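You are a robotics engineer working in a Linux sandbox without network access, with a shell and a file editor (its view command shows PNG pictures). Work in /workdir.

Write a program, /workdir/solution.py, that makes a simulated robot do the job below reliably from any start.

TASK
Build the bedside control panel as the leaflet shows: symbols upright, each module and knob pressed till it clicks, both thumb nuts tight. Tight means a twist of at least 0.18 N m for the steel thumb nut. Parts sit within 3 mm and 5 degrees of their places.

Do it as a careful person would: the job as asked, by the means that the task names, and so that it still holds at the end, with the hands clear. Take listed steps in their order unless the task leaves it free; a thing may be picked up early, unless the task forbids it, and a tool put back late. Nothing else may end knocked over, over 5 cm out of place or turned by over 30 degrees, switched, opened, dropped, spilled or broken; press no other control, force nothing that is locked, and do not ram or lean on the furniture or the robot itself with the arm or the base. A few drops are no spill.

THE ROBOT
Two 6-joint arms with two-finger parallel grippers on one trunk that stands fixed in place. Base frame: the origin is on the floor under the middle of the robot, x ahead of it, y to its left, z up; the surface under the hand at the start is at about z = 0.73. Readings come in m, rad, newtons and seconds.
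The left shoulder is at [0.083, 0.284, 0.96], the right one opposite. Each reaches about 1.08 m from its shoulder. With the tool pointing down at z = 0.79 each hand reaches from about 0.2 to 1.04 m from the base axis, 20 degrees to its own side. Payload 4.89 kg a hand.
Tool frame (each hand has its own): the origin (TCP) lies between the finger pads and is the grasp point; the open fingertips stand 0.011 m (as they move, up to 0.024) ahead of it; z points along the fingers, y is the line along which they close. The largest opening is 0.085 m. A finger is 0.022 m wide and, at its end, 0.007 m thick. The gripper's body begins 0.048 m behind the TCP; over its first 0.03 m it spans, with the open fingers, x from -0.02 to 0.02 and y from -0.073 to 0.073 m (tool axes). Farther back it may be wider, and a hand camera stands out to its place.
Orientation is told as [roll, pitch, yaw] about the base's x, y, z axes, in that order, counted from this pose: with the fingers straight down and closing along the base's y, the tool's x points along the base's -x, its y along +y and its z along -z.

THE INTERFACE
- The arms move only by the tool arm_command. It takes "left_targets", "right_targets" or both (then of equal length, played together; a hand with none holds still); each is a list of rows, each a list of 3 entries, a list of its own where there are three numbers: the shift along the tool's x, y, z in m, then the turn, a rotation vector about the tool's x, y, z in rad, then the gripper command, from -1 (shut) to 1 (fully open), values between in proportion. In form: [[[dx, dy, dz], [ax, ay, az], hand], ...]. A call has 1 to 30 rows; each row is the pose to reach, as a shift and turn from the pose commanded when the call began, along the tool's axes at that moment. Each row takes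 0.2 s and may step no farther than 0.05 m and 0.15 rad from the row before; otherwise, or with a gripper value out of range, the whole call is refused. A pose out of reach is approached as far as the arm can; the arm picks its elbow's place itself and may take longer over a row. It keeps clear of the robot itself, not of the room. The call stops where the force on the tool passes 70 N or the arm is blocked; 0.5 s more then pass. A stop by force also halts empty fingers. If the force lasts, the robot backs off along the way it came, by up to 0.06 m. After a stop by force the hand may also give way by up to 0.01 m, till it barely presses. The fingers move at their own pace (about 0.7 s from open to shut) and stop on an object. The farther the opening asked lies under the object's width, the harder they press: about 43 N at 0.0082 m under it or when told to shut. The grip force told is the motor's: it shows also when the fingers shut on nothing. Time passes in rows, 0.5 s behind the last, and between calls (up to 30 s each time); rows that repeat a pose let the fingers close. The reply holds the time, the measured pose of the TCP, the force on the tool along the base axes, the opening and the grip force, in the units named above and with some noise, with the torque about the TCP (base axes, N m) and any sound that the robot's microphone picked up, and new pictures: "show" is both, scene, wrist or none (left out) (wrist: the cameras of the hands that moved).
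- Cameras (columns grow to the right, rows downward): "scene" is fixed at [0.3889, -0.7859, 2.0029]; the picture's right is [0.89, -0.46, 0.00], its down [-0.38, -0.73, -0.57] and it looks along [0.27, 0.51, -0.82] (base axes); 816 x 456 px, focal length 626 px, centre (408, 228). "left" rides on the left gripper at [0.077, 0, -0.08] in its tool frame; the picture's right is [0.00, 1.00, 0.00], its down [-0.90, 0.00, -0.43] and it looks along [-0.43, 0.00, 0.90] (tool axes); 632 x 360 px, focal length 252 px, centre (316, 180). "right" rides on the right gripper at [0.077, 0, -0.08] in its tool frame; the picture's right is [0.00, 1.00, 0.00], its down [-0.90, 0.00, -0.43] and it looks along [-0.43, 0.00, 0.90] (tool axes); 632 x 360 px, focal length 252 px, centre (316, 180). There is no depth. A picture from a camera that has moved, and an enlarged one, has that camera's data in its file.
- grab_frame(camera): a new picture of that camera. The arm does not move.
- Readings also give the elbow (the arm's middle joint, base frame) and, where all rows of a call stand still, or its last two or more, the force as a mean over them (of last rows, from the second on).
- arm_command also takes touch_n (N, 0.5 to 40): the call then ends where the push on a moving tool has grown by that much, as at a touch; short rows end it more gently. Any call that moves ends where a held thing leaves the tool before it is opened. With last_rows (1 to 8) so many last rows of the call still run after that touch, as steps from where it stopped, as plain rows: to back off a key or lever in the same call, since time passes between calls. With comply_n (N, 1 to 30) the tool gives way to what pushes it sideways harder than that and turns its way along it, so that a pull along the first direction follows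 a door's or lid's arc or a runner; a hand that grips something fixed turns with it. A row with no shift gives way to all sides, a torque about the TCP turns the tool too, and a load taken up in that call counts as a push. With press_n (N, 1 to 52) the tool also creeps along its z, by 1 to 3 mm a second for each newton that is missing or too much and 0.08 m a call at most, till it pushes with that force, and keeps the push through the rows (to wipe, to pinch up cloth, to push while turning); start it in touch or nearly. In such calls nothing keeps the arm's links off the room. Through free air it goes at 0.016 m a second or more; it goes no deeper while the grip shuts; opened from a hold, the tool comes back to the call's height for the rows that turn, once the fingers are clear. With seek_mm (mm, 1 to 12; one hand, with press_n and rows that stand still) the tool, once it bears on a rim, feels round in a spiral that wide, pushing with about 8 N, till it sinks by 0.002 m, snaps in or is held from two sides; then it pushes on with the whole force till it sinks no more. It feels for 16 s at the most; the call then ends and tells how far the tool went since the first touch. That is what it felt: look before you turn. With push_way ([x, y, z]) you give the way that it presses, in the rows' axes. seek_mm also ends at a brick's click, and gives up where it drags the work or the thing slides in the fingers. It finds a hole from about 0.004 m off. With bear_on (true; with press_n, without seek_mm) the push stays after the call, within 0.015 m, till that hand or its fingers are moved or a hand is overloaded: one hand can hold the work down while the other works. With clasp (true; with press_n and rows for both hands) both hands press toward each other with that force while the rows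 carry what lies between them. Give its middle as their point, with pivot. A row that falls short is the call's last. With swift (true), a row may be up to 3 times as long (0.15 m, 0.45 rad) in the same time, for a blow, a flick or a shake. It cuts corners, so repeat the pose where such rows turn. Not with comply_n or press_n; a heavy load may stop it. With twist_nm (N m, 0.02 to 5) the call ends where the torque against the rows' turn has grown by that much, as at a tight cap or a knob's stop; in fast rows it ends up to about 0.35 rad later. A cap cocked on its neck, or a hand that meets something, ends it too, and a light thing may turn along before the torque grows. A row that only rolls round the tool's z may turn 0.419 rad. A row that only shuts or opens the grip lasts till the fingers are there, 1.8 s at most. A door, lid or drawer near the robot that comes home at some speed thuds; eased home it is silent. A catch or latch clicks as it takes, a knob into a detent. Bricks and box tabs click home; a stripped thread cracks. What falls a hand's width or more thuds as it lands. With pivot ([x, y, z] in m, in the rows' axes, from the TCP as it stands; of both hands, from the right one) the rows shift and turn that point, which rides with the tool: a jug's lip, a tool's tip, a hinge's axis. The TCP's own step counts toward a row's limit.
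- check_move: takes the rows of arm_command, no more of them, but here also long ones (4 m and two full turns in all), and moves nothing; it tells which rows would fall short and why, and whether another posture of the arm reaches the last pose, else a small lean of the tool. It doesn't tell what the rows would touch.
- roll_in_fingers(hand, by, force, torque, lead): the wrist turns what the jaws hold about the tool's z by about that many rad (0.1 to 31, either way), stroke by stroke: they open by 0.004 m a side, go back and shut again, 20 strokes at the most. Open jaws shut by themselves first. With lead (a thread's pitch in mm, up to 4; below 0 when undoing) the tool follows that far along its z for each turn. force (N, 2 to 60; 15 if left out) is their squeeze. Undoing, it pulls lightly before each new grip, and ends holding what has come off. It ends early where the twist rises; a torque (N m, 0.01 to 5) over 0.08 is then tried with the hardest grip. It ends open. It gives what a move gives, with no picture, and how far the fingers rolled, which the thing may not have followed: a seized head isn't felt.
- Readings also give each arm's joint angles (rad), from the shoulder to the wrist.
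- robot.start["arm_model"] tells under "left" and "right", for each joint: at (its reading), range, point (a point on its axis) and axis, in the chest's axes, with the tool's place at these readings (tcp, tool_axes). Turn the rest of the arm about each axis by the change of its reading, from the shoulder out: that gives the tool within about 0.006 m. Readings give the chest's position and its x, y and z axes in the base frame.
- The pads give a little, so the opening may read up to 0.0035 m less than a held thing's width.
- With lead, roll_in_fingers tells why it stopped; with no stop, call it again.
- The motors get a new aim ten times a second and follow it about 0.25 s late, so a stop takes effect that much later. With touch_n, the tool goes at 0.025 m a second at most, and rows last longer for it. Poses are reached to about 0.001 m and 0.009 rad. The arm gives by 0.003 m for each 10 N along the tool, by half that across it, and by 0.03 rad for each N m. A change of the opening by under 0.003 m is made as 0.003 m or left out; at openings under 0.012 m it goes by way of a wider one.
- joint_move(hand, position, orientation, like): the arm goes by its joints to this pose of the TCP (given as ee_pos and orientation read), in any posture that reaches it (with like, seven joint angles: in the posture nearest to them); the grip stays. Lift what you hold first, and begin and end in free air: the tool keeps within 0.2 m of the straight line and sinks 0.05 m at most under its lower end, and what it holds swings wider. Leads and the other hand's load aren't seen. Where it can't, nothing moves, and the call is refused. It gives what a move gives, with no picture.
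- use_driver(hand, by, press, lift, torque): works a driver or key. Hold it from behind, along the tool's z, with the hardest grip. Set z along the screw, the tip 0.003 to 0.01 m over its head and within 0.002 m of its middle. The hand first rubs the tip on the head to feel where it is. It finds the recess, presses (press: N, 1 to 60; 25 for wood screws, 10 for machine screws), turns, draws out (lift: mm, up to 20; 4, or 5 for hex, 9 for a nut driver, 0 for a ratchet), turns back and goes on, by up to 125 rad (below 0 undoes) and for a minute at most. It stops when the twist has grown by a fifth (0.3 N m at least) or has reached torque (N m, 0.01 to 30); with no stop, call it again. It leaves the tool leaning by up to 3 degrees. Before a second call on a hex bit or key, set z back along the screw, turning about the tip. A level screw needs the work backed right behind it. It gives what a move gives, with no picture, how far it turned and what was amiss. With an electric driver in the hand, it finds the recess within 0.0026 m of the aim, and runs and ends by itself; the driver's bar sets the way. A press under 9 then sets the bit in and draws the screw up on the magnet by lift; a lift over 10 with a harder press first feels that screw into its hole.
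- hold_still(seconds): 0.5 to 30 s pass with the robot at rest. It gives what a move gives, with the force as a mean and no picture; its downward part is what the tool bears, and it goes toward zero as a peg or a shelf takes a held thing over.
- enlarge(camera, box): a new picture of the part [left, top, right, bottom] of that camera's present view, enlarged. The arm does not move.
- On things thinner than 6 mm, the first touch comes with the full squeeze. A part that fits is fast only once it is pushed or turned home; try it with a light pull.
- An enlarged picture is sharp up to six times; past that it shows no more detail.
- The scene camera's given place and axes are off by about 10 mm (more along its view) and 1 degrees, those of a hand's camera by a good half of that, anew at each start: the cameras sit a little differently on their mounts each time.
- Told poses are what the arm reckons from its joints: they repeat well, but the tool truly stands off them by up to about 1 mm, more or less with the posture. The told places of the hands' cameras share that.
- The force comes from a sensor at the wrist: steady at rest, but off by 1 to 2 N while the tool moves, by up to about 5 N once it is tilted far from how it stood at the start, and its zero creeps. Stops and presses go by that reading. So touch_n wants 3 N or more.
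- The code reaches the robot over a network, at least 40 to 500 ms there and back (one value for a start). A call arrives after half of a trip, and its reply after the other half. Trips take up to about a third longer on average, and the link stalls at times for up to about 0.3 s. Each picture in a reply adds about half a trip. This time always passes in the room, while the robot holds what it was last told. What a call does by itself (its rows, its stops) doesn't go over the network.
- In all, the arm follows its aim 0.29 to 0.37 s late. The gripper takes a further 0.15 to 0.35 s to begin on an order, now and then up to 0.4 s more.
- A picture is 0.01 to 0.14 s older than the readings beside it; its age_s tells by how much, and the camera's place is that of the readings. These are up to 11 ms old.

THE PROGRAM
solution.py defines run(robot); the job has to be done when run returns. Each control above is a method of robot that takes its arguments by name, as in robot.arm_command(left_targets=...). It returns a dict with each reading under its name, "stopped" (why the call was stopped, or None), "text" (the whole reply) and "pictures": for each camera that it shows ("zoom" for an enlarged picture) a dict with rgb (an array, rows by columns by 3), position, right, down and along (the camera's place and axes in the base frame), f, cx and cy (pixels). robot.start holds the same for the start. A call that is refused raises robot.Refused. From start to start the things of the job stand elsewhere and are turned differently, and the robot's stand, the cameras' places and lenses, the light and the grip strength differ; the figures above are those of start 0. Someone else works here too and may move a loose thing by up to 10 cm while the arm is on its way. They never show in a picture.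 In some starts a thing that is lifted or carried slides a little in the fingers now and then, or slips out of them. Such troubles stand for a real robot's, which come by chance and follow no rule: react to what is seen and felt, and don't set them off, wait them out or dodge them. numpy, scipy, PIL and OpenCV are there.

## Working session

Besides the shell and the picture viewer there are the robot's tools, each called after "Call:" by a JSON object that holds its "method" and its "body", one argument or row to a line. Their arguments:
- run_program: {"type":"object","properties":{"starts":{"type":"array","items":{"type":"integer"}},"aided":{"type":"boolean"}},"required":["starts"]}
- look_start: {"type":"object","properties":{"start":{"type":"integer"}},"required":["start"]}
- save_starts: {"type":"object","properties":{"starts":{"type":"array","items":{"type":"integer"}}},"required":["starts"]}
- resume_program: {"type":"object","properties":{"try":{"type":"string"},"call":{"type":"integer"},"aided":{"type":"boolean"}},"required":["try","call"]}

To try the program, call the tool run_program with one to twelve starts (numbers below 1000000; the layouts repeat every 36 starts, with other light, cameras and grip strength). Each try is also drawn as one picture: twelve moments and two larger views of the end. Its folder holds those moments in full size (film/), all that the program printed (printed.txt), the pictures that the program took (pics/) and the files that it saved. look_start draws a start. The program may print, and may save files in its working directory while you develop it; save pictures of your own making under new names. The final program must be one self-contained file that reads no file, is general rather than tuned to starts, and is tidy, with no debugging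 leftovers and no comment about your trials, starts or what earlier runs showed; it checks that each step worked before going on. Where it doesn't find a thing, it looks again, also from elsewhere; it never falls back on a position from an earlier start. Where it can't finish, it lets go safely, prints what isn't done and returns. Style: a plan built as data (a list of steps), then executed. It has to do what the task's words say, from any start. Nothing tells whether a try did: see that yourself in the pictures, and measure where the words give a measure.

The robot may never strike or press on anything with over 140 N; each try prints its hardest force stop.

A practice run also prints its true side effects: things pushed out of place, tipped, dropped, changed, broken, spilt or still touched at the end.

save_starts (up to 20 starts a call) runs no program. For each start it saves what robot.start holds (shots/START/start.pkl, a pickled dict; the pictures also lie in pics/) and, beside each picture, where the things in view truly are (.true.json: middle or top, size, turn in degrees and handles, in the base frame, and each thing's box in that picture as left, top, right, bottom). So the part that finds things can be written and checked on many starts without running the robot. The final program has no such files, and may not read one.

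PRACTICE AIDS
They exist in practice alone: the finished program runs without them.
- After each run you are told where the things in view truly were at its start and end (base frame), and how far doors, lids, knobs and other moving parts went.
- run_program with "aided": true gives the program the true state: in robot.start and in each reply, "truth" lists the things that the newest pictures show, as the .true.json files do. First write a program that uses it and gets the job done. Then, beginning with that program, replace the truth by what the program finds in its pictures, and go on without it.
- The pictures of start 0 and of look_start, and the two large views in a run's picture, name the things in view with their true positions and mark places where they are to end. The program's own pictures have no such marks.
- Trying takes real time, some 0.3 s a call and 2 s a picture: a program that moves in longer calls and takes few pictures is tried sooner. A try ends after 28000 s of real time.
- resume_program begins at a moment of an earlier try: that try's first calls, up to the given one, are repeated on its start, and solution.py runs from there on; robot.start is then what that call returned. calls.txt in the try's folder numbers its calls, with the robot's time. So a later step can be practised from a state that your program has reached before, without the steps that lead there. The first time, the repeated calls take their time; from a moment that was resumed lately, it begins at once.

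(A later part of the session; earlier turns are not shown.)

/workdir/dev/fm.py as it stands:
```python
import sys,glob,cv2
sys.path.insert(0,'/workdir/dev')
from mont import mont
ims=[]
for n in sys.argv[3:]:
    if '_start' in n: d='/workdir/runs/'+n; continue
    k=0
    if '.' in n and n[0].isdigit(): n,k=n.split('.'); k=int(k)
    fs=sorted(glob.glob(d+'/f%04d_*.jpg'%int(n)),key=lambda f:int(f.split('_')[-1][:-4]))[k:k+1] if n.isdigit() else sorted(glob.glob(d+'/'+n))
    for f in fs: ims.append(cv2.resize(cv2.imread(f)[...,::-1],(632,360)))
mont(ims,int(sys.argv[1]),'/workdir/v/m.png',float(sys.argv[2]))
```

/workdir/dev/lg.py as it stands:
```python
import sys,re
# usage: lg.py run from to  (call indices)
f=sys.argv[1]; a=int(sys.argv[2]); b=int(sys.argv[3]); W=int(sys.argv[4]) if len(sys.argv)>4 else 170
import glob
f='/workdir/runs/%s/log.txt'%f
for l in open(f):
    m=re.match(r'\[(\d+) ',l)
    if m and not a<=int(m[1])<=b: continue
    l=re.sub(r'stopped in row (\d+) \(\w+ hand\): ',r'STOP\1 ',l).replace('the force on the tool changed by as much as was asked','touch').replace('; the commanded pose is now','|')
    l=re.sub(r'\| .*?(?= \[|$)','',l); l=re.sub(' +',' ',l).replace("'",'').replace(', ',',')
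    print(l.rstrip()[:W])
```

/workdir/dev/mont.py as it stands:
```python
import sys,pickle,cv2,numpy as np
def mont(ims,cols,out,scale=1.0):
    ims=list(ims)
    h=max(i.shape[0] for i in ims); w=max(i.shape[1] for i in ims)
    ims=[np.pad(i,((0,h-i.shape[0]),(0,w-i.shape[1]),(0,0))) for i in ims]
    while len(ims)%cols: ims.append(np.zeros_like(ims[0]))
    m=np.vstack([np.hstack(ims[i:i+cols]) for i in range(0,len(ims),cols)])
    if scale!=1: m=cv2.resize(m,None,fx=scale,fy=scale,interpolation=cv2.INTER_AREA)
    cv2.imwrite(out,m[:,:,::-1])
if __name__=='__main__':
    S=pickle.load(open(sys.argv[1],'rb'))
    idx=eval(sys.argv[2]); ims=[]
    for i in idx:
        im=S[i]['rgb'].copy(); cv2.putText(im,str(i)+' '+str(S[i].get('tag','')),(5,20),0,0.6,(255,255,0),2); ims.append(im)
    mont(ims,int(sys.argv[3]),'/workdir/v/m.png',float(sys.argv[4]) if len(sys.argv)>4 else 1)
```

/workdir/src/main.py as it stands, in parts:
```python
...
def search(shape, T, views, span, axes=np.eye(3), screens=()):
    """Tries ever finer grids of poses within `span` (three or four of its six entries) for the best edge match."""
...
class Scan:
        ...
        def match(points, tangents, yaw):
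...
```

Call:
{"method": "run_program", "body": {
  "starts": [111,112,113,114,115,116,117,118]
}}

```text
start 111: the program ran to its end; ended at 1239 s after 543 calls; force stops 0; side effects: none; picture: runs/022_start111/film.png
truly, at the start (base frame, m): bedside panel base middle [0.745, -0.009, 0.752], turned -96.0 degrees; face plate middle [0.785, -0.391, 0.743], turned 84.0 degrees; reading lamp switch middle [0.905, 0.374, 0.741], turned -6.0 degrees; ceiling light switch middle [0.538, 0.42, 0.741], turned 12.0 degrees; master switch middle [0.616, 0.106, 0.741], turned -18.0 degrees; night light switch middle [0.643, 0.448, 0.741], turned 73.0 degrees; privacy switch middle [0.878, 0.073, 0.741], turned -32.0 degrees; maid call switch middle [1.039, 0.297, 0.741], turned 39.0 degrees; ceiling light switch middle [0.766, 0.386, 0.741], turned -132.0 degrees; reading lamp switch middle [0.896, 0.203, 0.741], turned -116.0 degrees; thermostat module middle [0.616, 0.212, 0.748], turned -146.0 degrees; thermostat knob middle [0.618, 0.035, 0.738], turned -20.0 degrees; socket module middle [0.843, 0.462, 0.744], turned -130.0 degrees; charger module middle [0.954, 0.272, 0.744], turned -79.0 degrees; fan speed module middle [0.751, 0.252, 0.748], turned -17.0 degrees; fan speed knob middle [0.563, -0.116, 0.738], turned 100.0 degrees
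truly, at the end (base frame, m): bedside panel base middle [0.745, -0.009, 0.752], turned -96.0 degrees; face plate middle [0.745, -0.01, 0.769], turned 84.0 degrees; reading lamp switch middle [0.702, -0.094, 0.756], turned -96.0 degrees; ceiling light switch middle [0.705, -0.069, 0.756], turned -96.0 degrees; master switch middle [0.715, 0.032, 0.756], turned -96.0 degrees; night light switch middle [0.712, 0.007, 0.756], turned -96.0 degrees; privacy switch middle [0.71, -0.018, 0.756], turned -96.0 degrees; maid call switch middle [0.707, -0.044, 0.756], turned -96.0 degrees; ceiling light switch middle [0.718, 0.058, 0.756], turned -96.0 degrees; reading lamp switch middle [0.72, 0.083, 0.756], turned -96.0 degrees; thermostat module middle [0.787, 0.063, 0.76], turned -96.0 degrees; thermostat knob middle [0.787, 0.063, 0.778], turned -49.0 degrees; socket module middle [0.781, 0.013, 0.756], turned -96.0 degrees; charger module middle [0.776, -0.038, 0.756], turned -96.0 degrees; fan speed module middle [0.771, -0.089, 0.76], turned -96.0 degrees; fan speed knob middle [0.771, -0.089, 0.778], turned 91.0 degrees
Trying again: the master switch does not show on its seat.
The panel is built.

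start 112: the program ran to its end; ended at 1118 s after 582 calls; force stops 0; side effects: none; picture: runs/022_start112/film.png
truly, at the start (base frame, m): bedside panel base middle [0.565, -0.102, 0.752], turned -166.0 degrees; face plate middle [0.692, -0.415, 0.743], turned 122.0 degrees; reading lamp switch middle [0.64, 0.3, 0.741], turned -10.0 degrees; ceiling light switch middle [0.842, 0.064, 0.741], turned 139.0 degrees; master switch middle [0.799, 0.323, 0.741], turned -176.0 degrees; night light switch middle [0.803, 0.232, 0.741], turned -102.0 degrees; privacy switch middle [0.981, 0.237, 0.741], turned 27.0 degrees; maid call switch middle [0.688, 0.111, 0.741], turned 180.0 degrees; ceiling light switch middle [0.634, 0.182, 0.741], turned -22.0 degrees; reading lamp switch middle [0.706, 0.22, 0.741], turned 43.0 degrees; thermostat module middle [0.611, 0.38, 0.748], turned -35.0 degrees; thermostat knob middle [0.849, -0.1, 0.738], turned 11.0 degrees; socket module middle [0.774, 0.138, 0.744], turned -88.0 degrees; charger module middle [0.734, 0.366, 0.744], turned -17.0 degrees; fan speed module middle [0.767, -0.089, 0.748], turned -143.0 degrees; fan speed knob middle [0.786, -0.156, 0.738], turned 63.0 degrees
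truly, at the end (base frame, m): bedside panel base middle [0.565, -0.102, 0.752], turned -166.0 degrees; face plate middle [0.565, -0.102, 0.769], turned -166.0 degrees; reading lamp switch middle [0.643, -0.048, 0.756], turned -166.0 degrees; ceiling light switch middle [0.619, -0.054, 0.756], turned -166.0 degrees; master switch middle [0.594, -0.06, 0.756], turned -166.0 degrees; night light switch middle [0.569, -0.066, 0.756], turned -166.0 degrees; privacy switch middle [0.544, -0.073, 0.756], turned -166.0 degrees; maid call switch middle [0.52, -0.079, 0.756], turned -166.0 degrees; ceiling light switch middle [0.495, -0.085, 0.756], turned -167.0 degrees; reading lamp switch middle [0.47, -0.091, 0.756], turned -166.0 degrees; thermostat module middle [0.648, -0.117, 0.76], turned -166.0 degrees; thermostat knob middle [0.648, -0.117, 0.778], turned -10.0 degrees; socket module middle [0.598, -0.129, 0.756], turned -166.0 degrees; charger module middle [0.549, -0.142, 0.756], turned -167.0 degrees; fan speed module middle [0.499, -0.154, 0.76], turned -166.0 degrees; fan speed knob middle [0.499, -0.154, 0.778], turned 50.0 degrees
Trying again: the thermostat module is no longer where it was.
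Trying again: something lies on the seat of the reading lamp switch.
The panel is built.

start 113: the program ran to its end; ended at 1460 s after 618 calls; force stops 0; side effects: none; picture: runs/022_start113/film.png
truly, at the start (base frame, m): bedside panel base middle [0.87, -0.023, 0.752], turned -172.0 degrees; face plate middle [0.759, -0.43, 0.743], turned -36.0 degrees; reading lamp switch middle [0.68, -0.001, 0.741], turned 168.0 degrees; ceiling light switch middle [0.759, 0.104, 0.741], turned -101.0 degrees; master switch middle [0.749, 0.246, 0.741], turned -62.0 degrees; night light switch middle [0.893, 0.271, 0.741], turned -36.0 degrees; privacy switch middle [1.045, 0.348, 0.741], turned -177.0 degrees; maid call switch middle [0.829, 0.442, 0.741], turned 28.0 degrees; ceiling light switch middle [0.827, 0.3, 0.744], turned -80.0 degrees; reading lamp switch middle [0.935, 0.359, 0.741], turned -112.0 degrees; thermostat module middle [0.648, 0.27, 0.748], turned -40.0 degrees; thermostat knob middle [0.62, -0.235, 0.738], turned 57.0 degrees; socket module middle [0.984, 0.195, 0.744], turned 34.0 degrees; charger module middle [1.005, 0.424, 0.744], turned 111.0 degrees; fan speed module middle [0.863, 0.19, 0.748], turned -164.0 degrees; fan speed knob middle [0.824, -0.205, 0.738], turned 15.0 degrees
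truly, at the end (base frame, m): bedside panel base middle [0.754, -0.061, 0.752], turned -171.0 degrees; face plate middle [0.754, -0.061, 0.769], turned 9.0 degrees; reading lamp switch middle [0.837, -0.013, 0.756], turned -171.0 degrees; ceiling light switch middle [0.686, -0.037, 0.756], turned -171.0 degrees; master switch middle [0.787, -0.021, 0.756], turned -171.0 degrees; night light switch middle [0.761, -0.025, 0.756], turned -171.0 degrees; privacy switch middle [0.736, -0.029, 0.756], turned -171.0 degrees; maid call switch middle [0.711, -0.033, 0.756], turned -171.0 degrees; ceiling light switch middle [0.812, -0.017, 0.756], turned -170.0 degrees; reading lamp switch middle [0.661, -0.041, 0.756], turned -171.0 degrees; thermostat module middle [0.835, -0.082, 0.76], turned -171.0 degrees; thermostat knob middle [0.62, -0.235, 0.738], turned 57.0 degrees; socket module middle [0.785, -0.09, 0.756], turned 9.0 degrees; charger module middle [0.734, -0.098, 0.756], turned -171.0 degrees; fan speed module middle [0.684, -0.106, 0.76], turned -171.0 degrees; fan speed knob middle [0.824, -0.205, 0.738], turned 15.0 degrees
Trying again: the reading lamp switch is no longer where it was.
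Trying again: the seat of the steel thumb nut is out of reach.
Trying again: the seat of the steel thumb nut is out of reach.
Trying again: the seat of the steel thumb nut is out of reach.
Trying again: the steel thumb nut slipped out of the fingers.
Trying again: the seat of the steel thumb nut is out of reach.
Trying again: the steel thumb nut slipped out of the fingers.
Trying again: the seat of the steel thumb nut is out of reach.
Trying again: the seat of the steel thumb nut is out of reach.
Trying again: the seat of the steel thumb nut is out of reach.
Trying again: the seat of the steel thumb nut is out of reach.
Trying again: the seat of the steel thumb nut is out of reach.
Trying again: the seat of the steel thumb nut is out of reach.
Stopped: the seat of the steel thumb nut is out of reach.
Not done: steel thumb nut, thermostat knob, fan speed knob.

start 114: the program ran to its end; ended at 1272 s after 553 calls; force stops 0; side effects: none; picture: runs/022_start114/film.png
truly, at the start (base frame, m): bedside panel base middle [0.6, -0.112, 0.752], turned -99.0 degrees; face plate middle [0.717, -0.453, 0.743], turned -166.0 degrees; reading lamp switch middle [0.444, -0.013, 0.741], turned 84.0 degrees; master switch middle [0.662, 0.296, 0.741], turned -27.0 degrees; night light switch middle [0.472, 0.322, 0.741], turned 137.0 degrees; privacy switch middle [0.715, 0.173, 0.741], turned 163.0 degrees; maid call switch middle [0.412, 0.11, 0.741], turned 0.0 degrees; ceiling light switch middle [0.612, 0.378, 0.741], turned -138.0 degrees; reading lamp switch middle [0.636, 0.213, 0.741], turned 52.0 degrees; thermostat module middle [0.52, 0.148, 0.748], turned -25.0 degrees; thermostat knob middle [0.737, -0.288, 0.738], turned -175.0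 degrees; socket module middle [0.776, 0.294, 0.744], turned 135.0 degrees; charger module middle [0.71, 0.101, 0.744], turned 17.0 degrees; fan speed module middle [0.74, -0.131, 0.748], turned 171.0 degrees; fan speed knob middle [0.442, -0.181, 0.738], turned -26.0 degrees; steel thumb nut middle [0.473, -0.403, 0.737], turned -108.0 degrees
truly, at the end (base frame, m): bedside panel base middle [0.6, -0.112, 0.752], turned -100.0 degrees; face plate middle [0.6, -0.113, 0.769], turned -99.0 degrees; reading lamp switch middle [0.581, -0.018, 0.756], turned -99.0 degrees; ceiling light switch middle [0.556, -0.169, 0.756], turned -99.0 degrees; master switch middle [0.573, -0.069, 0.756], turned -99.0 degrees; night light switch middle [0.569, -0.094, 0.756], turned -100.0 degrees; privacy switch middle [0.564, -0.119, 0.756], turned -100.0 degrees; maid call switch middle [0.56, -0.144, 0.756], turned -100.0 degrees; ceiling light switch middle [0.577, -0.043, 0.756], turned -100.0 degrees; reading lamp switch middle [0.552, -0.194, 0.756], turned -100.0 degrees; thermostat module middle [0.646, -0.042, 0.76], turned -100.0 degrees; thermostat knob middle [0.646, -0.042, 0.778], turned 113.0 degrees; socket module middle [0.638, -0.092, 0.756], turned 80.0 degrees; charger module middle [0.629, -0.143, 0.756], turned -100.0 degrees; fan speed module middle [0.621, -0.193, 0.76], turned -100.0 degrees; fan speed knob middle [0.621, -0.193, 0.778], turned -66.0 degrees
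Trying again: the master switch does not show on its seat.
Trying again: no clear way for the right arm.
The panel is built.

start 115: the program ran to its end; ended at 1422 s after 592 calls; force stops 0; side effects: none; picture: runs/022_start115/film.png
truly, at the start (base frame, m): bedside panel base middle [0.659, -0.102, 0.752], turned 126.0 degrees; face plate middle [0.734, -0.452, 0.743], turned -171.0 degrees; reading lamp switch middle [0.931, 0.414, 0.741], turned -38.0 degrees; ceiling light switch middle [0.727, 0.309, 0.741], turned -59.0 degrees; master switch middle [0.741, 0.377, 0.741], turned 92.0 degrees; night light switch middle [0.802, 0.156, 0.741], turned -163.0 degrees; privacy switch middle [0.929, 0.046, 0.741], turned -146.0 degrees; maid call switch middle [0.925, -0.041, 0.741], turned 169.0 degrees; ceiling light switch middle [0.653, 0.191, 0.741], turned -100.0 degrees; reading lamp switch middle [0.854, 0.274, 0.741], turned -4.0 degrees; thermostat module middle [1.017, 0.289, 0.748], turned 4.0 degrees; thermostat knob middle [0.843, -0.088, 0.738], turned -165.0 degrees; socket module middle [0.891, 0.137, 0.744], turned 44.0 degrees; charger module middle [0.92, 0.221, 0.744], turned -147.0 degrees; fan speed module middle [0.849, 0.052, 0.748], turned 1.0 degrees; fan speed knob middle [0.877, -0.267, 0.738], turned 73.0 degrees
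truly, at the end (base frame, m): bedside panel base middle [0.659, -0.102, 0.752], turned 126.0 degrees; face plate middle [0.659, -0.101, 0.769], turned 126.0 degrees; reading lamp switch middle [0.634, -0.01, 0.756], turned 126.0 degrees; ceiling light switch middle [0.724, -0.133, 0.756], turned 126.0 degrees; master switch middle [0.709, -0.113, 0.756], turned 126.0 degrees; night light switch middle [0.694, -0.092, 0.756], turned 126.0 degrees; privacy switch middle [0.679, -0.072, 0.756], turned 127.0 degrees; maid call switch middle [0.664, -0.051, 0.756], turned 127.0 degrees; ceiling light switch middle [0.649, -0.031, 0.756], turned 126.0 degrees; reading lamp switch middle [0.739, -0.154, 0.756], turned 126.0 degrees; thermostat module middle [0.677, -0.184, 0.76], turned 126.0 degrees; thermostat knob middle [0.677, -0.184, 0.778], turned -152.0 degrees; socket module middle [0.647, -0.143, 0.756], turned -54.0 degrees; charger module middle [0.617, -0.102, 0.756], turned 126.0 degrees; fan speed module middle [0.586, -0.061, 0.76], turned 126.0 degrees; fan speed knob middle [0.586, -0.061, 0.778], turned 74.0 degrees
Trying again: the thermostat module is no longer where it was.
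Trying again: the socket module does not show on its seat.
Trying again: the reading lamp switch is no longer where it was.
Trying again: the reading lamp switch is no longer where it was.
The panel is built.

start 116: the program ran to its end; ended at 1439 s after 641 calls; force stops 0; side effects: none; picture: runs/022_start116/film.png
truly, at the start (base frame, m): bedside panel base middle [0.624, 0.02, 0.752], turned 3.0 degrees; face plate middle [0.837, -0.441, 0.743], turned -29.0 degrees; reading lamp switch middle [0.812, 0.393, 0.741], turned -72.0 degrees; ceiling light switch middle [0.719, -0.229, 0.741], turned -103.0 degrees; master switch middle [0.839, 0.059, 0.741], turned -109.0 degrees; night light switch middle [0.899, -0.131, 0.741], turned 52.0 degrees; privacy switch middle [0.928, 0.242, 0.741], turned -156.0 degrees; maid call switch middle [0.828, 0.229, 0.741], turned 101.0 degrees; ceiling light switch middle [0.725, 0.371, 0.741], turned 24.0 degrees; reading lamp switch middle [0.612, 0.337, 0.741], turned 22.0 degrees; thermostat module middle [0.745, 0.214, 0.748], turned -68.0 degrees; thermostat knob middle [0.937, -0.066, 0.738], turned 33.0 degrees; socket module middle [0.934, 0.159, 0.744], turned -126.0 degrees; charger module middle [0.8, 0.316, 0.744], turned 154.0 degrees; fan speed module middle [0.808, -0.145, 0.748], turned -115.0 degrees; fan speed knob middle [0.947, -0.199, 0.738], turned 98.0 degrees
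truly, at the end (base frame, m): bedside panel base middle [0.624, 0.02, 0.752], turned 3.0 degrees; face plate middle [0.623, 0.02, 0.769], turned 3.0 degrees; reading lamp switch middle [0.715, -0.009, 0.756], turned 3.0 degrees; ceiling light switch middle [0.689, -0.011, 0.756], turned 3.0 degrees; master switch middle [0.587, -0.016, 0.756], turned 3.0 degrees; night light switch middle [0.613, -0.015, 0.756], turned 3.0 degrees; privacy switch middle [0.638, -0.013, 0.756], turned 3.0 degrees; maid call switch middle [0.664, -0.012, 0.756], turned 3.0 degrees; ceiling light switch middle [0.562, -0.017, 0.756], turned 3.0 degrees; reading lamp switch middle [0.536, -0.019, 0.756], turned 3.0 degrees; thermostat module middle [0.546, 0.05, 0.761], turned 3.0 degrees; thermostat knob middle [0.546, 0.05, 0.779], turned -3.0 degrees; socket module middle [0.596, 0.052, 0.756], turned 3.0 degrees; charger module middle [0.647, 0.055, 0.756], turned 3.0 degrees; fan speed module middle [0.698, 0.058, 0.76], turned 3.0 degrees; fan speed knob middle [0.698, 0.058, 0.778], turned 71.0 degrees
Trying again: the socket module keeps showing differently.
Trying again: the privacy switch slipped out of the fingers.
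The panel is built.

start 117: the program ran to its end; ended at 1378 s after 757 calls; force stops 0; side effects: none; picture: runs/022_start117/film.png
truly, at the start (base frame, m): bedside panel base middle [0.727, -0.053, 0.752], turned -96.0 degrees; face plate middle [0.686, -0.513, 0.743], turned 46.0 degrees; reading lamp switch middle [0.866, -0.048, 0.741], turned -115.0 degrees; ceiling light switch middle [0.51, 0.302, 0.741], turned -36.0 degrees; master switch middle [0.677, 0.247, 0.741], turned -87.0 degrees; night light switch middle [0.594, 0.291, 0.741], turned -167.0 degrees; privacy switch middle [0.541, 0.044, 0.741], turned 90.0 degrees; maid call switch middle [0.598, -0.106, 0.741], turned -9.0 degrees; ceiling light switch middle [0.751, 0.289, 0.741], turned 79.0 degrees; reading lamp switch middle [0.905, 0.323, 0.741], turned 180.0 degrees; thermostat module middle [0.82, 0.404, 0.748], turned 19.0 degrees; thermostat knob middle [0.527, -0.316, 0.738], turned 19.0 degrees; socket module middle [0.849, 0.242, 0.744], turned 165.0 degrees; charger module middle [0.602, 0.206, 0.744], turned -1.0 degrees; fan speed module middle [0.744, 0.162, 0.748], turned -81.0 degrees; fan speed knob middle [0.851, 0.019, 0.738], turned -70.0 degrees
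truly, at the end (base frame, m): bedside panel base middle [0.727, -0.053, 0.752], turned -96.0 degrees; face plate middle [0.726, -0.053, 0.769], turned 84.0 degrees; reading lamp switch middle [0.684, -0.138, 0.756], turned -96.0 degrees; ceiling light switch middle [0.686, -0.113, 0.756], turned -96.0 degrees; master switch middle [0.697, -0.012, 0.756], turned -96.0 degrees; night light switch middle [0.694, -0.037, 0.756], turned -96.0 degrees; privacy switch middle [0.691, -0.062, 0.756], turned -96.0 degrees; maid call switch middle [0.689, -0.088, 0.756], turned -96.0 degrees; ceiling light switch middle [0.699, 0.014, 0.756], turned -96.0 degrees; reading lamp switch middle [0.702, 0.039, 0.756], turned -96.0 degrees; thermostat module middle [0.768, 0.02, 0.76], turned -96.0 degrees; thermostat knob middle [0.527, -0.316, 0.738], turned 19.0 degrees; socket module middle [0.763, -0.031, 0.756], turned 85.0 degrees; charger module middle [0.758, -0.082, 0.756], turned -96.0 degrees; fan speed module middle [0.753, -0.133, 0.76], turned -95.0 degrees; fan speed knob middle [0.851, 0.019, 0.738], turned -70.0 degrees
Trying again: the steel thumb nut slipped out of the fingers.
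Trying again: the steel thumb nut is no longer where it was.
Trying again: the steel thumb nut is no longer where it was.
Trying again: the steel thumb nut is no longer where it was.
Trying again: the steel thumb nut is no longer where it was.
Trying again: the steel thumb nut is no longer where it was.
Trying again: the steel thumb nut is no longer where it was.
Trying again: the steel thumb nut is no longer where it was.
Trying again: the steel thumb nut is no longer where it was.
Trying again: the steel thumb nut is no longer where it was.
Trying again: the steel thumb nut is no longer where it was.
Trying again: the steel thumb nut is no longer where it was.
Stopped: the steel thumb nut is no longer where it was.
Not done: steel thumb nut, thermostat knob, fan speed knob.

start 118: the program ran to its end; ended at 1293 s after 621 calls; force stops 0; side effects: none; picture: runs/022_start118/film.png
truly, at the start (base frame, m): bedside panel base middle [0.786, -0.102, 0.752], turned -83.0 degrees; face plate middle [0.821, -0.45, 0.743], turned 161.0 degrees; reading lamp switch middle [0.737, 0.193, 0.741], turned 1.0 degrees; ceiling light switch middle [0.594, 0.254, 0.741], turned -18.0 degrees; master switch middle [0.835, 0.438, 0.741], turned -66.0 degrees; night light switch middle [0.905, 0.091, 0.741], turned 40.0 degrees; privacy switch middle [0.574, 0.043, 0.741], turned -123.0 degrees; maid call switch middle [0.926, -0.006, 0.741], turned -1.0 degrees; ceiling light switch middle [0.679, 0.257, 0.741], turned 74.0 degrees; reading lamp switch middle [0.783, 0.094, 0.741], turned 141.0 degrees; thermostat module middle [0.84, 0.293, 0.748], turned -65.0 degrees; thermostat knob middle [0.92, -0.193, 0.738], turned -48.0 degrees; socket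 module middle [0.941, -0.124, 0.744], turned 95.0 degrees; charger module middle [0.926, 0.252, 0.744], turned 23.0 degrees; fan speed module middle [1.049, 0.127, 0.748], turned -13.0 degrees; fan speed knob middle [0.646, -0.216, 0.738], turned 97.0 degrees
truly, at the end (base frame, m): bedside panel base middle [0.786, -0.102, 0.752], turned -83.0 degrees; face plate middle [0.786, -0.102, 0.769], turned 97.0 degrees; reading lamp switch middle [0.742, -0.017, 0.756], turned -83.0 degrees; ceiling light switch middle [0.745, -0.042, 0.756], turned -83.0 degrees; master switch middle [0.748, -0.068, 0.756], turned -83.0 degrees; night light switch middle [0.751, -0.093, 0.756], turned -83.0 degrees; privacy switch middle [0.754, -0.118, 0.756], turned -84.0 degrees; maid call switch middle [0.757, -0.144, 0.756], turned -83.0 degrees; ceiling light switch middle [0.76, -0.169, 0.756], turned -83.0 degrees; reading lamp switch middle [0.763, -0.194, 0.756], turned -83.0 degrees; thermostat module middle [0.811, -0.022, 0.76], turned -83.0 degrees; thermostat knob middle [0.811, -0.022, 0.778], turned -42.0 degrees; socket module middle [0.817, -0.072, 0.756], turned 96.0 degrees; charger module middle [0.823, -0.123, 0.756], turned -83.0 degrees; fan speed module middle [0.829, -0.174, 0.76], turned -83.0 degrees; fan speed knob middle [0.829, -0.174, 0.778], turned 77.0 degrees
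Trying again: the charger module slipped out of the fingers.
Trying again: the charger module is no longer where it was.
Trying again: the reading lamp switch is no longer where it was.
Trying again: the master switch does not show on its seat.
The panel is built.
```

```bash
cd /workdir; cat > dev/au.py <<'E'
import sys,glob,re,os
for d in sorted(sum((glob.glob('/workdir/runs/'+a) for a in sys.argv[1:]),[])):
    steps=[]
    for l in open(d+'/log.txt'):
        m=re.match(r'\[(\d+) \d+\] +(.*)',l)
        if not m: continue
        n,t=int(m[1]),m[2]
        if t.startswith('STEP'): steps.append(dict(name=t.split(' cpu')[0][5:],n=n,click=0,tw=[],tr=[],heard=[])); continue
        s=steps[-1]
        if re.search(r"'[^']*(snap|click)[^']*'",t) or re.search(r'\b(snap|click)',t) and t[:2] in('l ','r '): s['click']+=1
        if t[:2] in('l ','r '):
            for w in ('thud','crack','rattle','knock'):
                if w in t: s['heard'].append('%s@%d'%(w,n))
            if 'screw' in s['name']:
                if 'torque grew' in t: s['tw'].append('|')
                elif t[2:4]=='{}' and s['tw'] and float(re.search(r'Tz (\S+)',t)[1])>0.1: s['tw'].append(re.search(r'Tz (\S+)',t)[1])
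        if t.startswith('TROUBLE'): s['tr'].append('%d %s'%(n,t[8:].split(' (')[0].replace(' None','')))
    print(os.path.basename(d),'no click:',[(s['name'][8:],s['n']) for s in steps if s['name'].startswith('snap') and not s['click']],'nuts:',[' '.join(s['tw']) for s in steps if 'screw' in s['name']],sum((s['heard'] for s in steps),[]))
    tr=[t for s in steps for t in s['tr'][:4] if 'work ends' not in t]
    if tr: print('     ','; '.join(tr))
E
python dev/au.py '022*'
```

```text
022_start111 no click: [] nuts: ['| 0.23 0.23 0.28 0.37 0.37 0.45 0.47', '| 0.22 0.25 0.35 0.39 0.46 0.45'] []
      202 the master switch does not show on its seat
022_start112 no click: [] nuts: ['| 0.26 0.24 0.35 0.33 0.44 0.43', '| 0.19 0.23 0.27 0.37 0.44 0.46'] []
      61 the thermostat module is no longer where it was; 373 something lies on the seat of the reading lamp switch
022_start113 no click: [] nuts: ['| 0.18 0.17 0.27 0.31 0.39 0.38', ''] []
      60 the reading lamp switch is no longer where it was; 470 the seat of the steel thumb nut is out of reach; 483 the seat of the steel thumb nut is out of reach; 496 the seat of the steel thumb nut is out of reach; 509 the steel thumb nut slipped out of the fingers
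022_start114 no click: [] nuts: ['| 0.2 0.24 0.34 0.32 0.36 0.45 0.42', '| 0.19 0.24 0.29 0.33 0.43 0.41'] []
      220 the master switch does not show on its seat; 235 no clear way for the right arm
022_start115 no click: [] nuts: ['| 0.2 0.29 0.29 0.38 0.39', '| 0.21 0.22 0.31 0.36 0.37 0.42'] []
      61 the thermostat module is no longer where it was; 111 the socket module does not show on its seat; 378 the reading lamp switch is no longer where it was; 388 the reading lamp switch is no longer where it was
022_start116 no click: [] nuts: ['| 0.19 0.24 0.27 0.33 0.33 0.28 0.27 0.23 0.23 0.17 0.15 0.12', '| 0.22 0.23 0.35 0.35 0.31 0.32 0.3 0.28 0.22 0.19 0.17 0.13'] []
      84 the socket module keeps showing differently; 292 the privacy switch slipped out of the fingers
022_start117 no click: [] nuts: ['| 0.17 0.26 0.3 0.38 0.44 0.43', ''] []
      476 the steel thumb nut slipped out of the fingers; 511 the steel thumb nut is no longer where it was; 546 the steel thumb nut is no longer where it was; 581 the steel thumb nut is no longer where it was
022_start118 no click: [] nuts: ['| 0.21 0.22 0.26 0.3 0.43 0.4', '| 0.19 0.26 0.32 0.32 0.37 0.48 0.46'] []
      109 the charger module slipped out of the fingers; 118 the charger module is no longer where it was; 184 the reading lamp switch is no longer where it was; 295 the master switch does not show on its seat
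```

```bash
cd /workdir; python dev/lg.py 022_start113 452 475 150 | sed 's/F \[[^]]*\] //'; echo; python dev/lg.py 022_start117 466 512 150 | sed 's/F \[[^]]*\] //'
```

```text
[454 1105] r {touch_n: 8} [0.8715,-0.0421,0.7973] Tz -0.01 w 0.0331
[454 1105] lower from [-0.4 0. -7.3] short -0.3 off [ 0.1 -0.5] 0.2 deg
[455 1107] r {} [0.8714,-0.0417,0.7978] Tz -0.02 w 0.024
[456 1112] r {twist_nm: 0.15} [0.8728,-0.0409,0.7974] Tz -0.14 w 0.024 STOP16 the torque grew by the amount asked
[457 1113] r {} [0.8729,-0.0409,0.7974] Tz 0.18 w 0.024
[458 1114] r {} [0.8729,-0.0409,0.7974] Tz 0.17 w 0.024
[459 1116] r {} [0.873,-0.041,0.7974] Tz 0.27 w 0.024
[460 1117] r {} [0.873,-0.041,0.7974] Tz 0.31 w 0.024
[461 1118] r {} [0.8731,-0.041,0.7974] Tz 0.39 w 0.024
[462 1120] r {} [0.8731,-0.041,0.7974] Tz 0.38 w 0.024
[463 1122] r {} [0.8731,-0.041,0.7974] Tz -0.03 w 0.0331
[465 1123] sits NUT sup 0.91 d [ 0.6 0.4 -4.6] w [ 0.1 0.1 -0. ] (0.8725 -0.0411 0.7705)
[465 1123] STEP screw_on steel thumb nut cpu 41 mem 227
[467 1126] inspect NUT sup 0.84 d [ 0.1 0. -0.1] w [0. 0. 0.] (0.9441 -0.2173 0.7358)
[467 1126] read True steel thumb nut (0.9441 -0.2173 0.7358) up[0 0 1] sup 0.84 [0.9,11.9]
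[468 1132] r {touch_n: 6} [0.9443,-0.2177,0.7553] Tz 0.0 w 0.036
[468 1132] lower from [ 1.6 0.8 -67.2] short 0.2 off [ 0.2 -0.4] 0.3 deg
[469 1134] r {} [0.9443,-0.2178,0.7554] Tz 0.0 w 0.0257
[470 1135] picked steel thumb nut right cost 2.5 hold z [-0. -0. -1.] y [-0.3 0.9 0. ] up [0. 0. 1.]
[470 1135] TROUBLE the seat of the steel thumb nut is out of reach None
[472 1138] measure_load NUT sup 0.92 d [-0. 1. 0.1] w [ 0.1 0.9 -0. ] (0.7247 -0.2743 0.8042)
[472 1138] measure_load NUT sup 0.92 d [-0.1 0.9 0.6] w [ 0.1 0.6 -0. ] (0.7250 -0.2742 0.8039)
[472 1138] measure_load NUT sup 0.92 d [-0.1 0.9 0.7] w [ 0. 0.6 -0. ] (0.7250 -0.2742 0.8038)
[473 1143] r {touch_n: 4} [0.725,-0.2755,0.7554] Tz 0.0 w 0.0257 STOP19 touch; the commanded pose now lies on the rows line,as far a
[473 1143] lower from [ 0.1 -0.9 -72.3] short 4.1 off [-0.1 0.6] 0.4 deg
[474 1145] r {} [0.725,-0.2755,0.7554] Tz -0.01 w 0.0343
[475 1147] set down (0.7250 -0.2750 0.7359)

[466 907] r {} [0.7384,0.0675,0.7957] Tz 0.38 w 0.0243
[467 908] r {} [0.7384,0.0678,0.7958] Tz 0.44 w 0.0243
[468 909] r {} [0.7384,0.0678,0.7957] Tz 0.43 w 0.0248
[469 910] r {} [0.7384,0.0678,0.7957] Tz 0.0 w 0.0335
[471 911] sits NUT sup 0.73 d [-0.1 0. -2.7] w [-0.1 -0.1 0. ] (0.7380 0.0674 0.7702)
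[471 911] STEP screw_on steel thumb nut cpu 44 mem 227
[473 913] inspect NUT sup 0.85 d [ 0.2 -0. -0.1] w [0. 0. 0.] (0.8204 -0.2300 0.7349)
[473 913] read True steel thumb nut (0.8204 -0.2300 0.7349) up[0 0 1] sup 0.84 [-2.8,12.2]
[474 918] r {touch_n: 6} [0.8211,-0.2295,0.7544] Tz -0.01 w 0.0367
[474 918] lower from [ 1.6 0.5 -66.8] short 0.2 off [0.7 0.5] 0.2 deg
[475 920] r {} [0.8211,-0.2295,0.7545] Tz 0.01 w 0.0257
[476 921] r {} [0.8207,-0.2296,0.8222] Tz -0.01 w 0.0 STOP3 the held thing left the tool
[476 921] TROUBLE the steel thumb nut slipped out of the fingers (0.8207 -0.2296 0.8222)
[477 922] r {} [0.8208,-0.2296,0.822] Tz -0.01 w 0.01
[483 932] stock 2 cpu 45
[509 965] stock 3 cpu 51
[509 965] thermostat knob (0.5254 -0.3150 0.7367) up[0 0 1] sup 0.92 [3.0,13.2]
[509 965] fan speed knob (0.8486 0.0189 0.7363) up[0 0 1] sup 0.87 [2.5,14.3]
[509 965] fan speed knob (0.8002 -0.2371 0.7356) up[0 0 1] sup 0.64 [11.2,13.3]
[511 972] inspect NUT sup 0.36 d [ 1. -1.4 0. ] w [0. 0. 0.] (0.8012 -0.2385 0.7350)
[511 972] TROUBLE the steel thumb nut is no longer where it was (0.8002 -0.2371 0.7356)
```

```bash
cd /workdir; grep -h calibrate runs/022*/log.txt | cut -c1-130; python dev/lg.py 022_start117 483 560 150 | grep -v "knob (0.[58][24]" | head; python dev/fm.py 2 0.8 022_start117 473 511 546; ls runs/022_start117/pics | tail -300 | head -3
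```

```text
[47 92] calibrate 5 (0.7456 -0.0080 0.7289) 0.96 [  1.9   0.6 -15.2  -0.5  -1.7  -5.9] yaw -95.88
[59 123] calibrate 5 (0.7462 -0.0098 0.7289) 0.96 [-1.2 -5.6  4.4  2.3  1.2 -3.9] yaw -95.97
[46 72] calibrate 5 (0.5656 -0.1024 0.7288) 0.97 [ 2.3 -1.8  4.6  1.2 -0.6  1.8] yaw -166.04
[58 102] calibrate 5 (0.5651 -0.1028 0.7286) 0.93 [-1.1  0.2  6.1 16.8 -6.8 -3.2] yaw -165.97
[46 90] calibrate 5 (0.8699 -0.0234 0.7290) 0.96 [-1.6  1.9  3.  -6.1  2.7  2.6] yaw -172.19
[58 124] calibrate 5 (0.8693 -0.0226 0.7289) 0.96 [ 7.1 -4.4  7.3  3.6  0.2 -4.5] yaw -172.13
[46 86] calibrate 5 (0.6012 -0.1113 0.7294) 0.96 [  5.8  -1.4  -2.  -10.7  -5.9   8.7] yaw -99.45
[59 123] calibrate 5 (0.6004 -0.1115 0.7280) 0.95 [ 0.9 -1.6  2.7 -1.8  6.4 -4.6] yaw -99.42
[46 88] calibrate 5 (0.6595 -0.1022 0.7287) 0.93 [ 4.  -1.9 16.6 -3.9 -1.4  6.9] yaw 126.14
[58 123] calibrate 5 (0.6594 -0.1018 0.7284) 0.95 [-2.5  2.1 -8.9  0.8  1.7  9.6] yaw 126.19
[46 86] calibrate 5 (0.6239 0.0194 0.7282) 0.97 [-3.   1.7  5.7  0.9  4.5  7.9] yaw 2.97
[59 122] calibrate 5 (0.6239 0.0190 0.7285) 0.97 [  2.7  -4.  -16.8  -1.7   0.1   4.1] yaw 3.00
[47 75] calibrate 5 (0.7250 -0.0534 0.7279) 0.93 [ 2.4 -2.   1.6  3.2 14.3  5.2] yaw -95.82
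[59 106] calibrate 5 (0.7259 -0.0520 0.7280) 0.94 [ 2.   1.5 -0.1 11.7  8.  -2.5] yaw -95.71
[46 76] calibrate 5 (0.7868 -0.1019 0.7288) 0.97 [ 4.2  1.6  4.   1.6 12.4  9.7] yaw -83.26
[59 108] calibrate 5 (0.7862 -0.1017 0.7274) 0.94 [  1.8  -2.1 -16.3   1.9   1.8  -1.1] yaw -83.26
[483 932] stock 2 cpu 45
[509 965] stock 3 cpu 51
[509 965] fan speed knob (0.8002 -0.2371 0.7356) up[0 0 1] sup 0.64 [11.2,13.3]
[511 972] inspect NUT sup 0.36 d [ 1. -1.4 0. ] w [0. 0. 0.] (0.8012 -0.2385 0.7350)
[511 972] TROUBLE the steel thumb nut is no longer where it was (0.8002 -0.2371 0.7356)
[518 986] stock 2 cpu 52
[544 1021] stock 3 cpu 59
[544 1021] fan speed knob (0.8005 -0.2368 0.7359) up[0 0 1] sup 0.63 [11.7,11.7]
[546 1029] inspect NUT sup 0.35 d [ 1. -1.4 0. ] w [0. 0. 0.] (0.8016 -0.2382 0.7350)
[546 1029] TROUBLE the steel thumb nut is no longer where it was (0.8005 -0.2368 0.7359)
396_right.json
396_right.png
398_right.json
```

View /workdir/v/m.png

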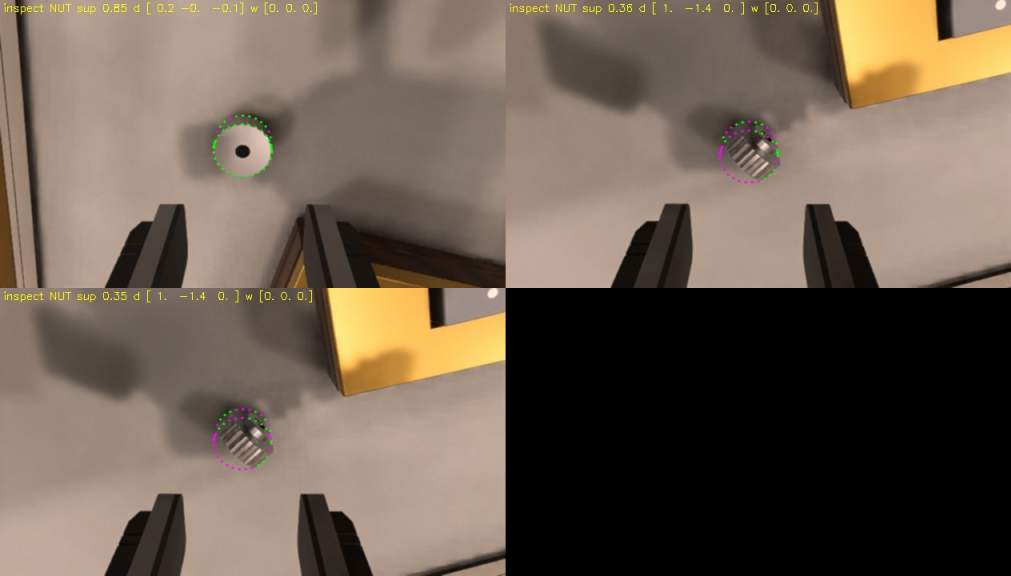

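```bash
cd /workdir; f(){ python dev/lg.py $1 $2 $3 150 | sed 's/F \[[^]]*\] //' | grep -v -E "^\[[0-9 ]*\] [a-z ]* \(0\.[0-9]* " ; echo; }; grep -h -B3 "slipped" runs/022*/log.txt | cut -c1-150 | grep -v "lower from"; f 022_start111 201 208; f 022_start115 110 114;  f 022_start112 370 376; f 022_start116 76 84; python dev/fm.py 3 0.7 022_start111 202 022_start114 220 022_start115 111 022_start118 295 022_start112 371 022_start116 84
```

```text
[508 1213]     r {} [0.7251, -0.2748, 0.755] F [-0.1, 0.4, -0.3] Tz 0.0 w 0.024   
[509 1215]     r {} [0.725, -0.2748, 0.8235] F [-0.2, -0.4, -0.4] Tz -0.02 w 0.0 stopped in row 3 (right hand): the held thing left the tool; the comm
[509 1215] TROUBLE the steel thumb nut slipped out of the fingers (0.7250 -0.2748 0.8235)
--
[527 1263]   picked steel thumb nut right cost 1.6 hold z [-0. -0. -1.] y [0. 1. 0.] up [0. 0. 1.]
[527 1263] TROUBLE the seat of the steel thumb nut is out of reach None
[528 1265]     r {} [0.7249, -0.2752, 0.824] F [-0.1, -0.2, -0.4] Tz -0.01 w 0.0 stopped in row 5 (right hand): the held thing left the tool; the comm
[528 1265] TROUBLE the steel thumb nut slipped out of the fingers (0.7249 -0.2752 0.8240)
--
[290 639]     l {} [0.6497, 0.2246, 0.768] F [0.0, 0.1, 0.4] Tz 0.03 w 0.0445   
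[291 641]   picked privacy switch left cost 0.2 hold z [-0. -0. -1.] y [-0. -1.  0.] up [0. 0. 1.]
[292 644]     l {} [0.6445, 0.1118, 0.8375] F [0.6, 0.3, 0.3] Tz 0.02 w 0.024 stopped in row 14 (left hand): the held thing left the tool; the command
[292 644] TROUBLE the privacy switch slipped out of the fingers (0.6445 0.1118 0.8375)
--
[475 920]     r {} [0.8211, -0.2295, 0.7545] F [-1.3, 0.0, 0.7] Tz 0.01 w 0.0257   
[476 921]     r {} [0.8207, -0.2296, 0.8222] F [-1.2, 0.5, -0.1] Tz -0.01 w 0.0 stopped in row 3 (right hand): the held thing left the tool; the comma
[476 921] TROUBLE the steel thumb nut slipped out of the fingers (0.8207 -0.2296 0.8222)
--
[107 223]     l {} [0.9254, 0.2502, 0.7589] F [0.0, -0.6, 0.9] Tz 0.01 w 0.0444   
[108 225]   picked charger module left cost 0.2 hold z [ 0.13  0.   -0.99] y [0. 1. 0.] up [ 0. -0.  1.]
[109 228]     l {} [0.5409, -0.087, 0.828] F [0.0, -0.3, 0.4] Tz -0.01 w 0.0312 stopped in row 11 (left hand): the held thing left the tool; the comma
[109 228] TROUBLE the charger module slipped out of the fingers (0.5409 -0.0870 0.8280)
[202 448] sits SWITCH sup 0.65 d [-0.3 -2.5 -3.8] w [-0.4 0.1 0.2] (0.7154 0.0309 0.7556)
[202 448] seat print 0.29995548725128174
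[202 448] TROUBLE the master switch does not show on its seat (0.7157 0.0334 0.7547)
[208 460] stock 10 cpu 34

[111 274] sits WIDE sup 0.76 d [-1.8 1. 1.7] w [ 0.1 -0. -0.1] (0.6453 -0.1419 0.7616)
[111 274] seat print 0.27815791964530945
[111 274] TROUBLE the socket module does not show on its seat (0.6471 -0.1428 0.7553)

[370 714] measure_base PANEL sup 0.93 d [ 0.2 0.3 -0.1] w [ 0. -0. 0.] (0.5660 -0.1022 0.7288)
[371 714] measure_load SWITCH sup 0.65 d [-0.4 0.2 0. ] w [ 0.2 5.1 -0. ] (0.4708 -0.0912 0.8134)
[371 714] measure_load SWITCH sup 0.82 d [-0.7 1. -4.4] w [-0.1 5.1 0.5] (0.4683 -0.0910 0.8171)
[371 714] measure_load SWITCH sup 0.77 d [-0.7 -0.8 -4.6] w [-0.2 4.9 0.4] (0.4686 -0.0928 0.8173)
[373 717] l {touch_n: 6} [0.4724,-0.0917,0.8066] Tz 0.02 w 0.0445 STOP9 touch; the commanded pose now lies on the rows line,as far a
[373 717] lower from [ 1. -0.1 -44.2] short 12.6 off [ 0.8 -0.1] 0.1 deg
[373 717] TROUBLE something lies on the seat of the reading lamp switch (0.4712 -0.0908 0.7548)

[76 176] sits DIAL sup 0.77 d [-0.1 -0.2 -4.1] w [ 0.4 0.1 -0.4] (0.5459 0.0491 0.7547)
[76 176] seat print 0.49592962861061096
[76 176] STEP snap_in socket module cpu 28 mem 228
[78 180] inspect WIDE sup 0.93 d [ 0.1 0. -0.3] w [-0. 0. 0.] (0.9341 0.1585 0.7420)
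[78 180] read False socket module (0.9341 0.1585 0.7420) up[0 0 1] sup 0.95 [-3.0,5.0]
[80 182] inspect WIDE sup 0.93 d [ 0.1 0.1 -0.2] w [-0. 0. 0.] (0.9342 0.1585 0.7421)
[80 182] read False socket module (0.9342 0.1585 0.7420) up[0 0 1] sup 0.94 [-2.8,5.1]
[82 184] inspect WIDE sup 0.94 d [-0.3 -0. -0.2] w [-0. 0. 0.] (0.9340 0.1585 0.7421)
[82 184] read False socket module (0.9339 0.1585 0.7421) up[0 0 1] sup 0.94 [-2.7,5.1]
[84 186] inspect WIDE sup 0.96 d [ 0.4 -0.2 -0.3] w [-0. 0. -0.] (0.9343 0.1583 0.7420)
[84 186] read False socket module (0.9343 0.1583 0.7420) up[0 0 1] sup 0.96 [-2.8,4.9]
[84 186] TROUBLE the socket module keeps showing differently (0.9343 0.1583 0.7420)
```

View /workdir/v/m.png

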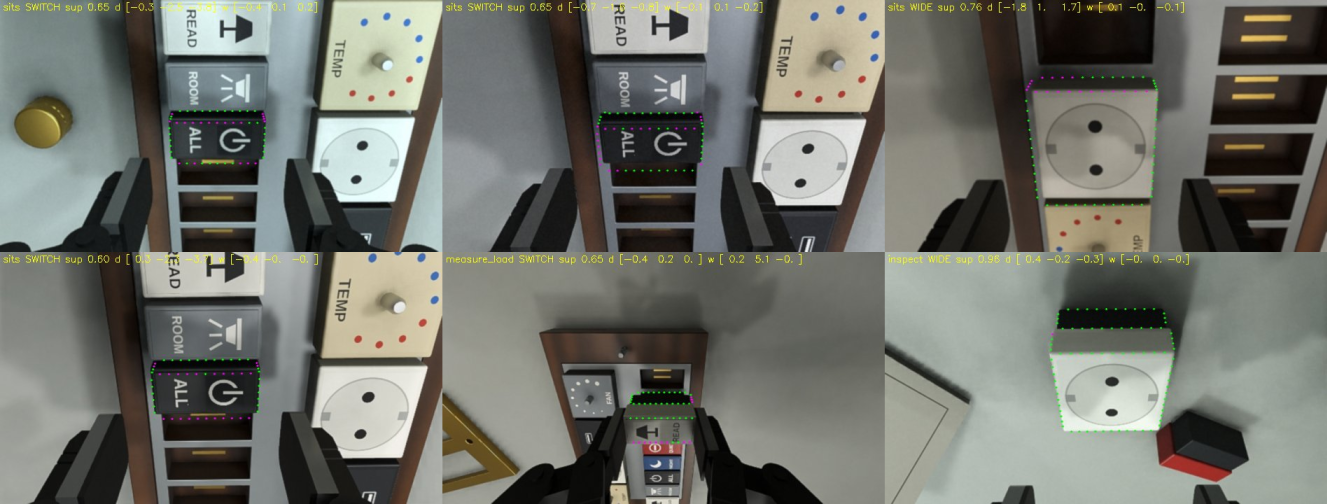

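```bash
cd /workdir; grep -h "^\[373 " runs/022_start112/log.txt | cut -c1-140; grep "^\[372 \|^372 \|^373 " runs/022_start112/calls.txt; cat > dev/sl.py <<'E'
import sys,glob,re,os,numpy as np
for d in sorted(sum((glob.glob('/workdir/runs/'+a) for a in sys.argv[1:]),[])):
    L=[l for l in open(d+'/log.txt')]
    ms=[(i,re.match(r'\[(\d+) \d+\] +measure_load (\w+) sup (\S+) d \[(.*?)\] w \[(.*?)\]',l)) for i,l in enumerate(L)]
    ms=[(i,m) for i,m in ms if m]; cnt=0
    for k in range(0,len(ms),3):
        g=ms[k:k+3]; j=int(np.argmax([float(m[3])-p for (i,m),p in zip(g,(0,.12,.2))])); m=g[j][1]
        dd=np.array(m[4].split(),float); w=np.array(m[5].split(),float); cnt+=1
        if j or abs(dd[0])>2 or abs(w[1])>4 or float(m[3])<.6: print(os.path.basename(d)[4:],m[1],m[2],'lvl',j,[x[1][3] for x in g],dd,w[1])
    seeks=[l for l in L if 'seek_mm' in l]
    print(os.path.basename(d),'loads',cnt,'seeks',len(seeks))
E
python dev/sl.py '022*'
```

```text
[373 717]     l {'touch_n': 6} [0.4724, -0.0917, 0.8066] F [-0.4, -0.8, 0.5] Tz 0.02 w 0.0445 stopped in row 9 (left hand): the force on the
[373 717]     lower from [  1.   -0.1 -44.2] short 12.6 off [ 0.8 -0.1] 0.1 deg
[373 717] TROUBLE something lies on the seat of the reading lamp switch (0.4712 -0.0908 0.7548)
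372 714.2 s enlarge
373 716.8 s arm_command
start111 260 SWITCH lvl 0 ['0.76', '0.83', '0.67'] [ 2.4  0.4 -0.3] -1.8
start111 337 SWITCH lvl 1 ['0.66', '0.98', '0.90'] [-0.   1.1  2.2] 4.5
start111 348 SWITCH lvl 1 ['0.72', '0.98', '0.98'] [ 0.4  0.5 -2.6] -3.8
022_start111 loads 27 seeks 0
start112 178 SWITCH lvl 0 ['0.87', '0.92', '0.84'] [ 1.4 -0.2  0.7] -4.5
start112 281 SWITCH lvl 0 ['0.99', '0.99', '0.48'] [-0.7 -0.3 -0.7] 5.2
start112 371 SWITCH lvl 1 ['0.65', '0.82', '0.77'] [-0.7  1.  -4.4] 5.1
start112 382 SWITCH lvl 0 ['0.86', '0.92', '0.95'] [-0.  -0.2  1.3] -7.9
022_start112 loads 30 seeks 4
start113 214 SWITCH lvl 1 ['0.74', '0.99', '0.45'] [ 1.6 -0.4  0.8] 5.2
start113 377 SWITCH lvl 1 ['0.69', '0.91', '0.89'] [ 0.6  0.2 -1. ] -2.7
022_start113 loads 34 seeks 0
start114 279 SWITCH lvl 0 ['0.86', '0.87', '0.65'] [ 2.1 -0.3  1. ] 0.1
start114 343 SWITCH lvl 0 ['0.82', '0.80', '0.76'] [3.5 0.4 0.5] 2.9
start114 368 SWITCH lvl 0 ['0.98', '0.98', '0.97'] [2.3 0.6 0.4] -3.6
022_start114 loads 27 seeks 2
start115 135 WIDE lvl 1 ['0.63', '0.87', '0.88'] [ 3.7 -0.2  5.6] -1.2
start115 151 DIAL lvl 1 ['0.41', '0.78', '0.78'] [5.1 0.3 4.7] 0.9
start115 165 SWITCH lvl 1 ['0.67', '0.96', '0.96'] [ 0.2 -0.9  2.2] 7.2
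start115 221 SWITCH lvl 0 ['0.89', '0.90', '0.90'] [ 0.9 -0.3  0.2] -4.8
start115 320 SWITCH lvl 0 ['0.70', '0.78', '0.77'] [2.1 0.3 0.7] -0.0
start115 401 SWITCH lvl 0 ['0.99', '0.99', '0.99'] [-0.9  0.1 -0.5] -8.3
start115 413 SWITCH lvl 0 ['0.81', '0.86', '0.71'] [2.5 0.  0.6] -3.9
022_start115 loads 29 seeks 3
start116 145 DIAL lvl 0 ['0.96', '0.96', '0.96'] [ 3.4 -0.1  2.7] -1.8
start116 161 SWITCH lvl 0 ['0.93', '0.96', '0.43'] [-0.5 -0.9  0.2] 4.1
start116 393 SWITCH lvl 0 ['0.79', '0.80', '0.80'] [ 0.2 -0.7  0.3] -4.7
start116 403 SWITCH lvl 0 ['0.97', '0.97', '0.97'] [ 0.3 -0.6  0.7] -4.3
start116 415 SWITCH lvl 1 ['0.76', '0.97', '0.97'] [ 0.5 -0.1 -1.3] -2.9
022_start116 loads 32 seeks 1
start117 143 SWITCH lvl 1 ['0.79', '0.92', '0.78'] [ 2.4 -0.8  3.7] 1.9
start117 362 SWITCH lvl 0 ['0.98', '0.98', '0.79'] [2.4 0.4 0.2] -0.9
start117 374 SWITCH lvl 0 ['0.99', '0.99', '0.99'] [2.2 0.3 0.7] -3.7
start117 385 SWITCH lvl 0 ['0.88', '0.89', '0.93'] [3.  1.4 0.9] -2.9
022_start117 loads 25 seeks 3
start118 68 DIAL lvl 1 ['0.75', '0.89', '0.90'] [2.1 0.5 3.7] -0.8
start118 83 WIDE lvl 1 ['0.63', '0.94', '0.94'] [-0.7 -0.1  3.9] 1.5
start118 134 WIDE lvl 0 ['0.99', '0.99', '0.99'] [-1.8 -0.2  0.6] 5.5
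start118 199 SWITCH lvl 0 ['0.59', '0.60', '0.69'] [-0.1 -0.   0.8] -0.8
start118 209 SWITCH lvl 1 ['0.67', '0.97', '0.97'] [-1.5  0.   3.2] 3.0
start118 433 SWITCH lvl 1 ['0.83', '0.98', '0.98'] [ 0.6 -0.1 -2.9] -2.9
start118 449 PLATE lvl 1 ['0.62', '0.91', '0.92'] [2.3 0.4 5.3] 0.1
022_start118 loads 30 seeks 3
```

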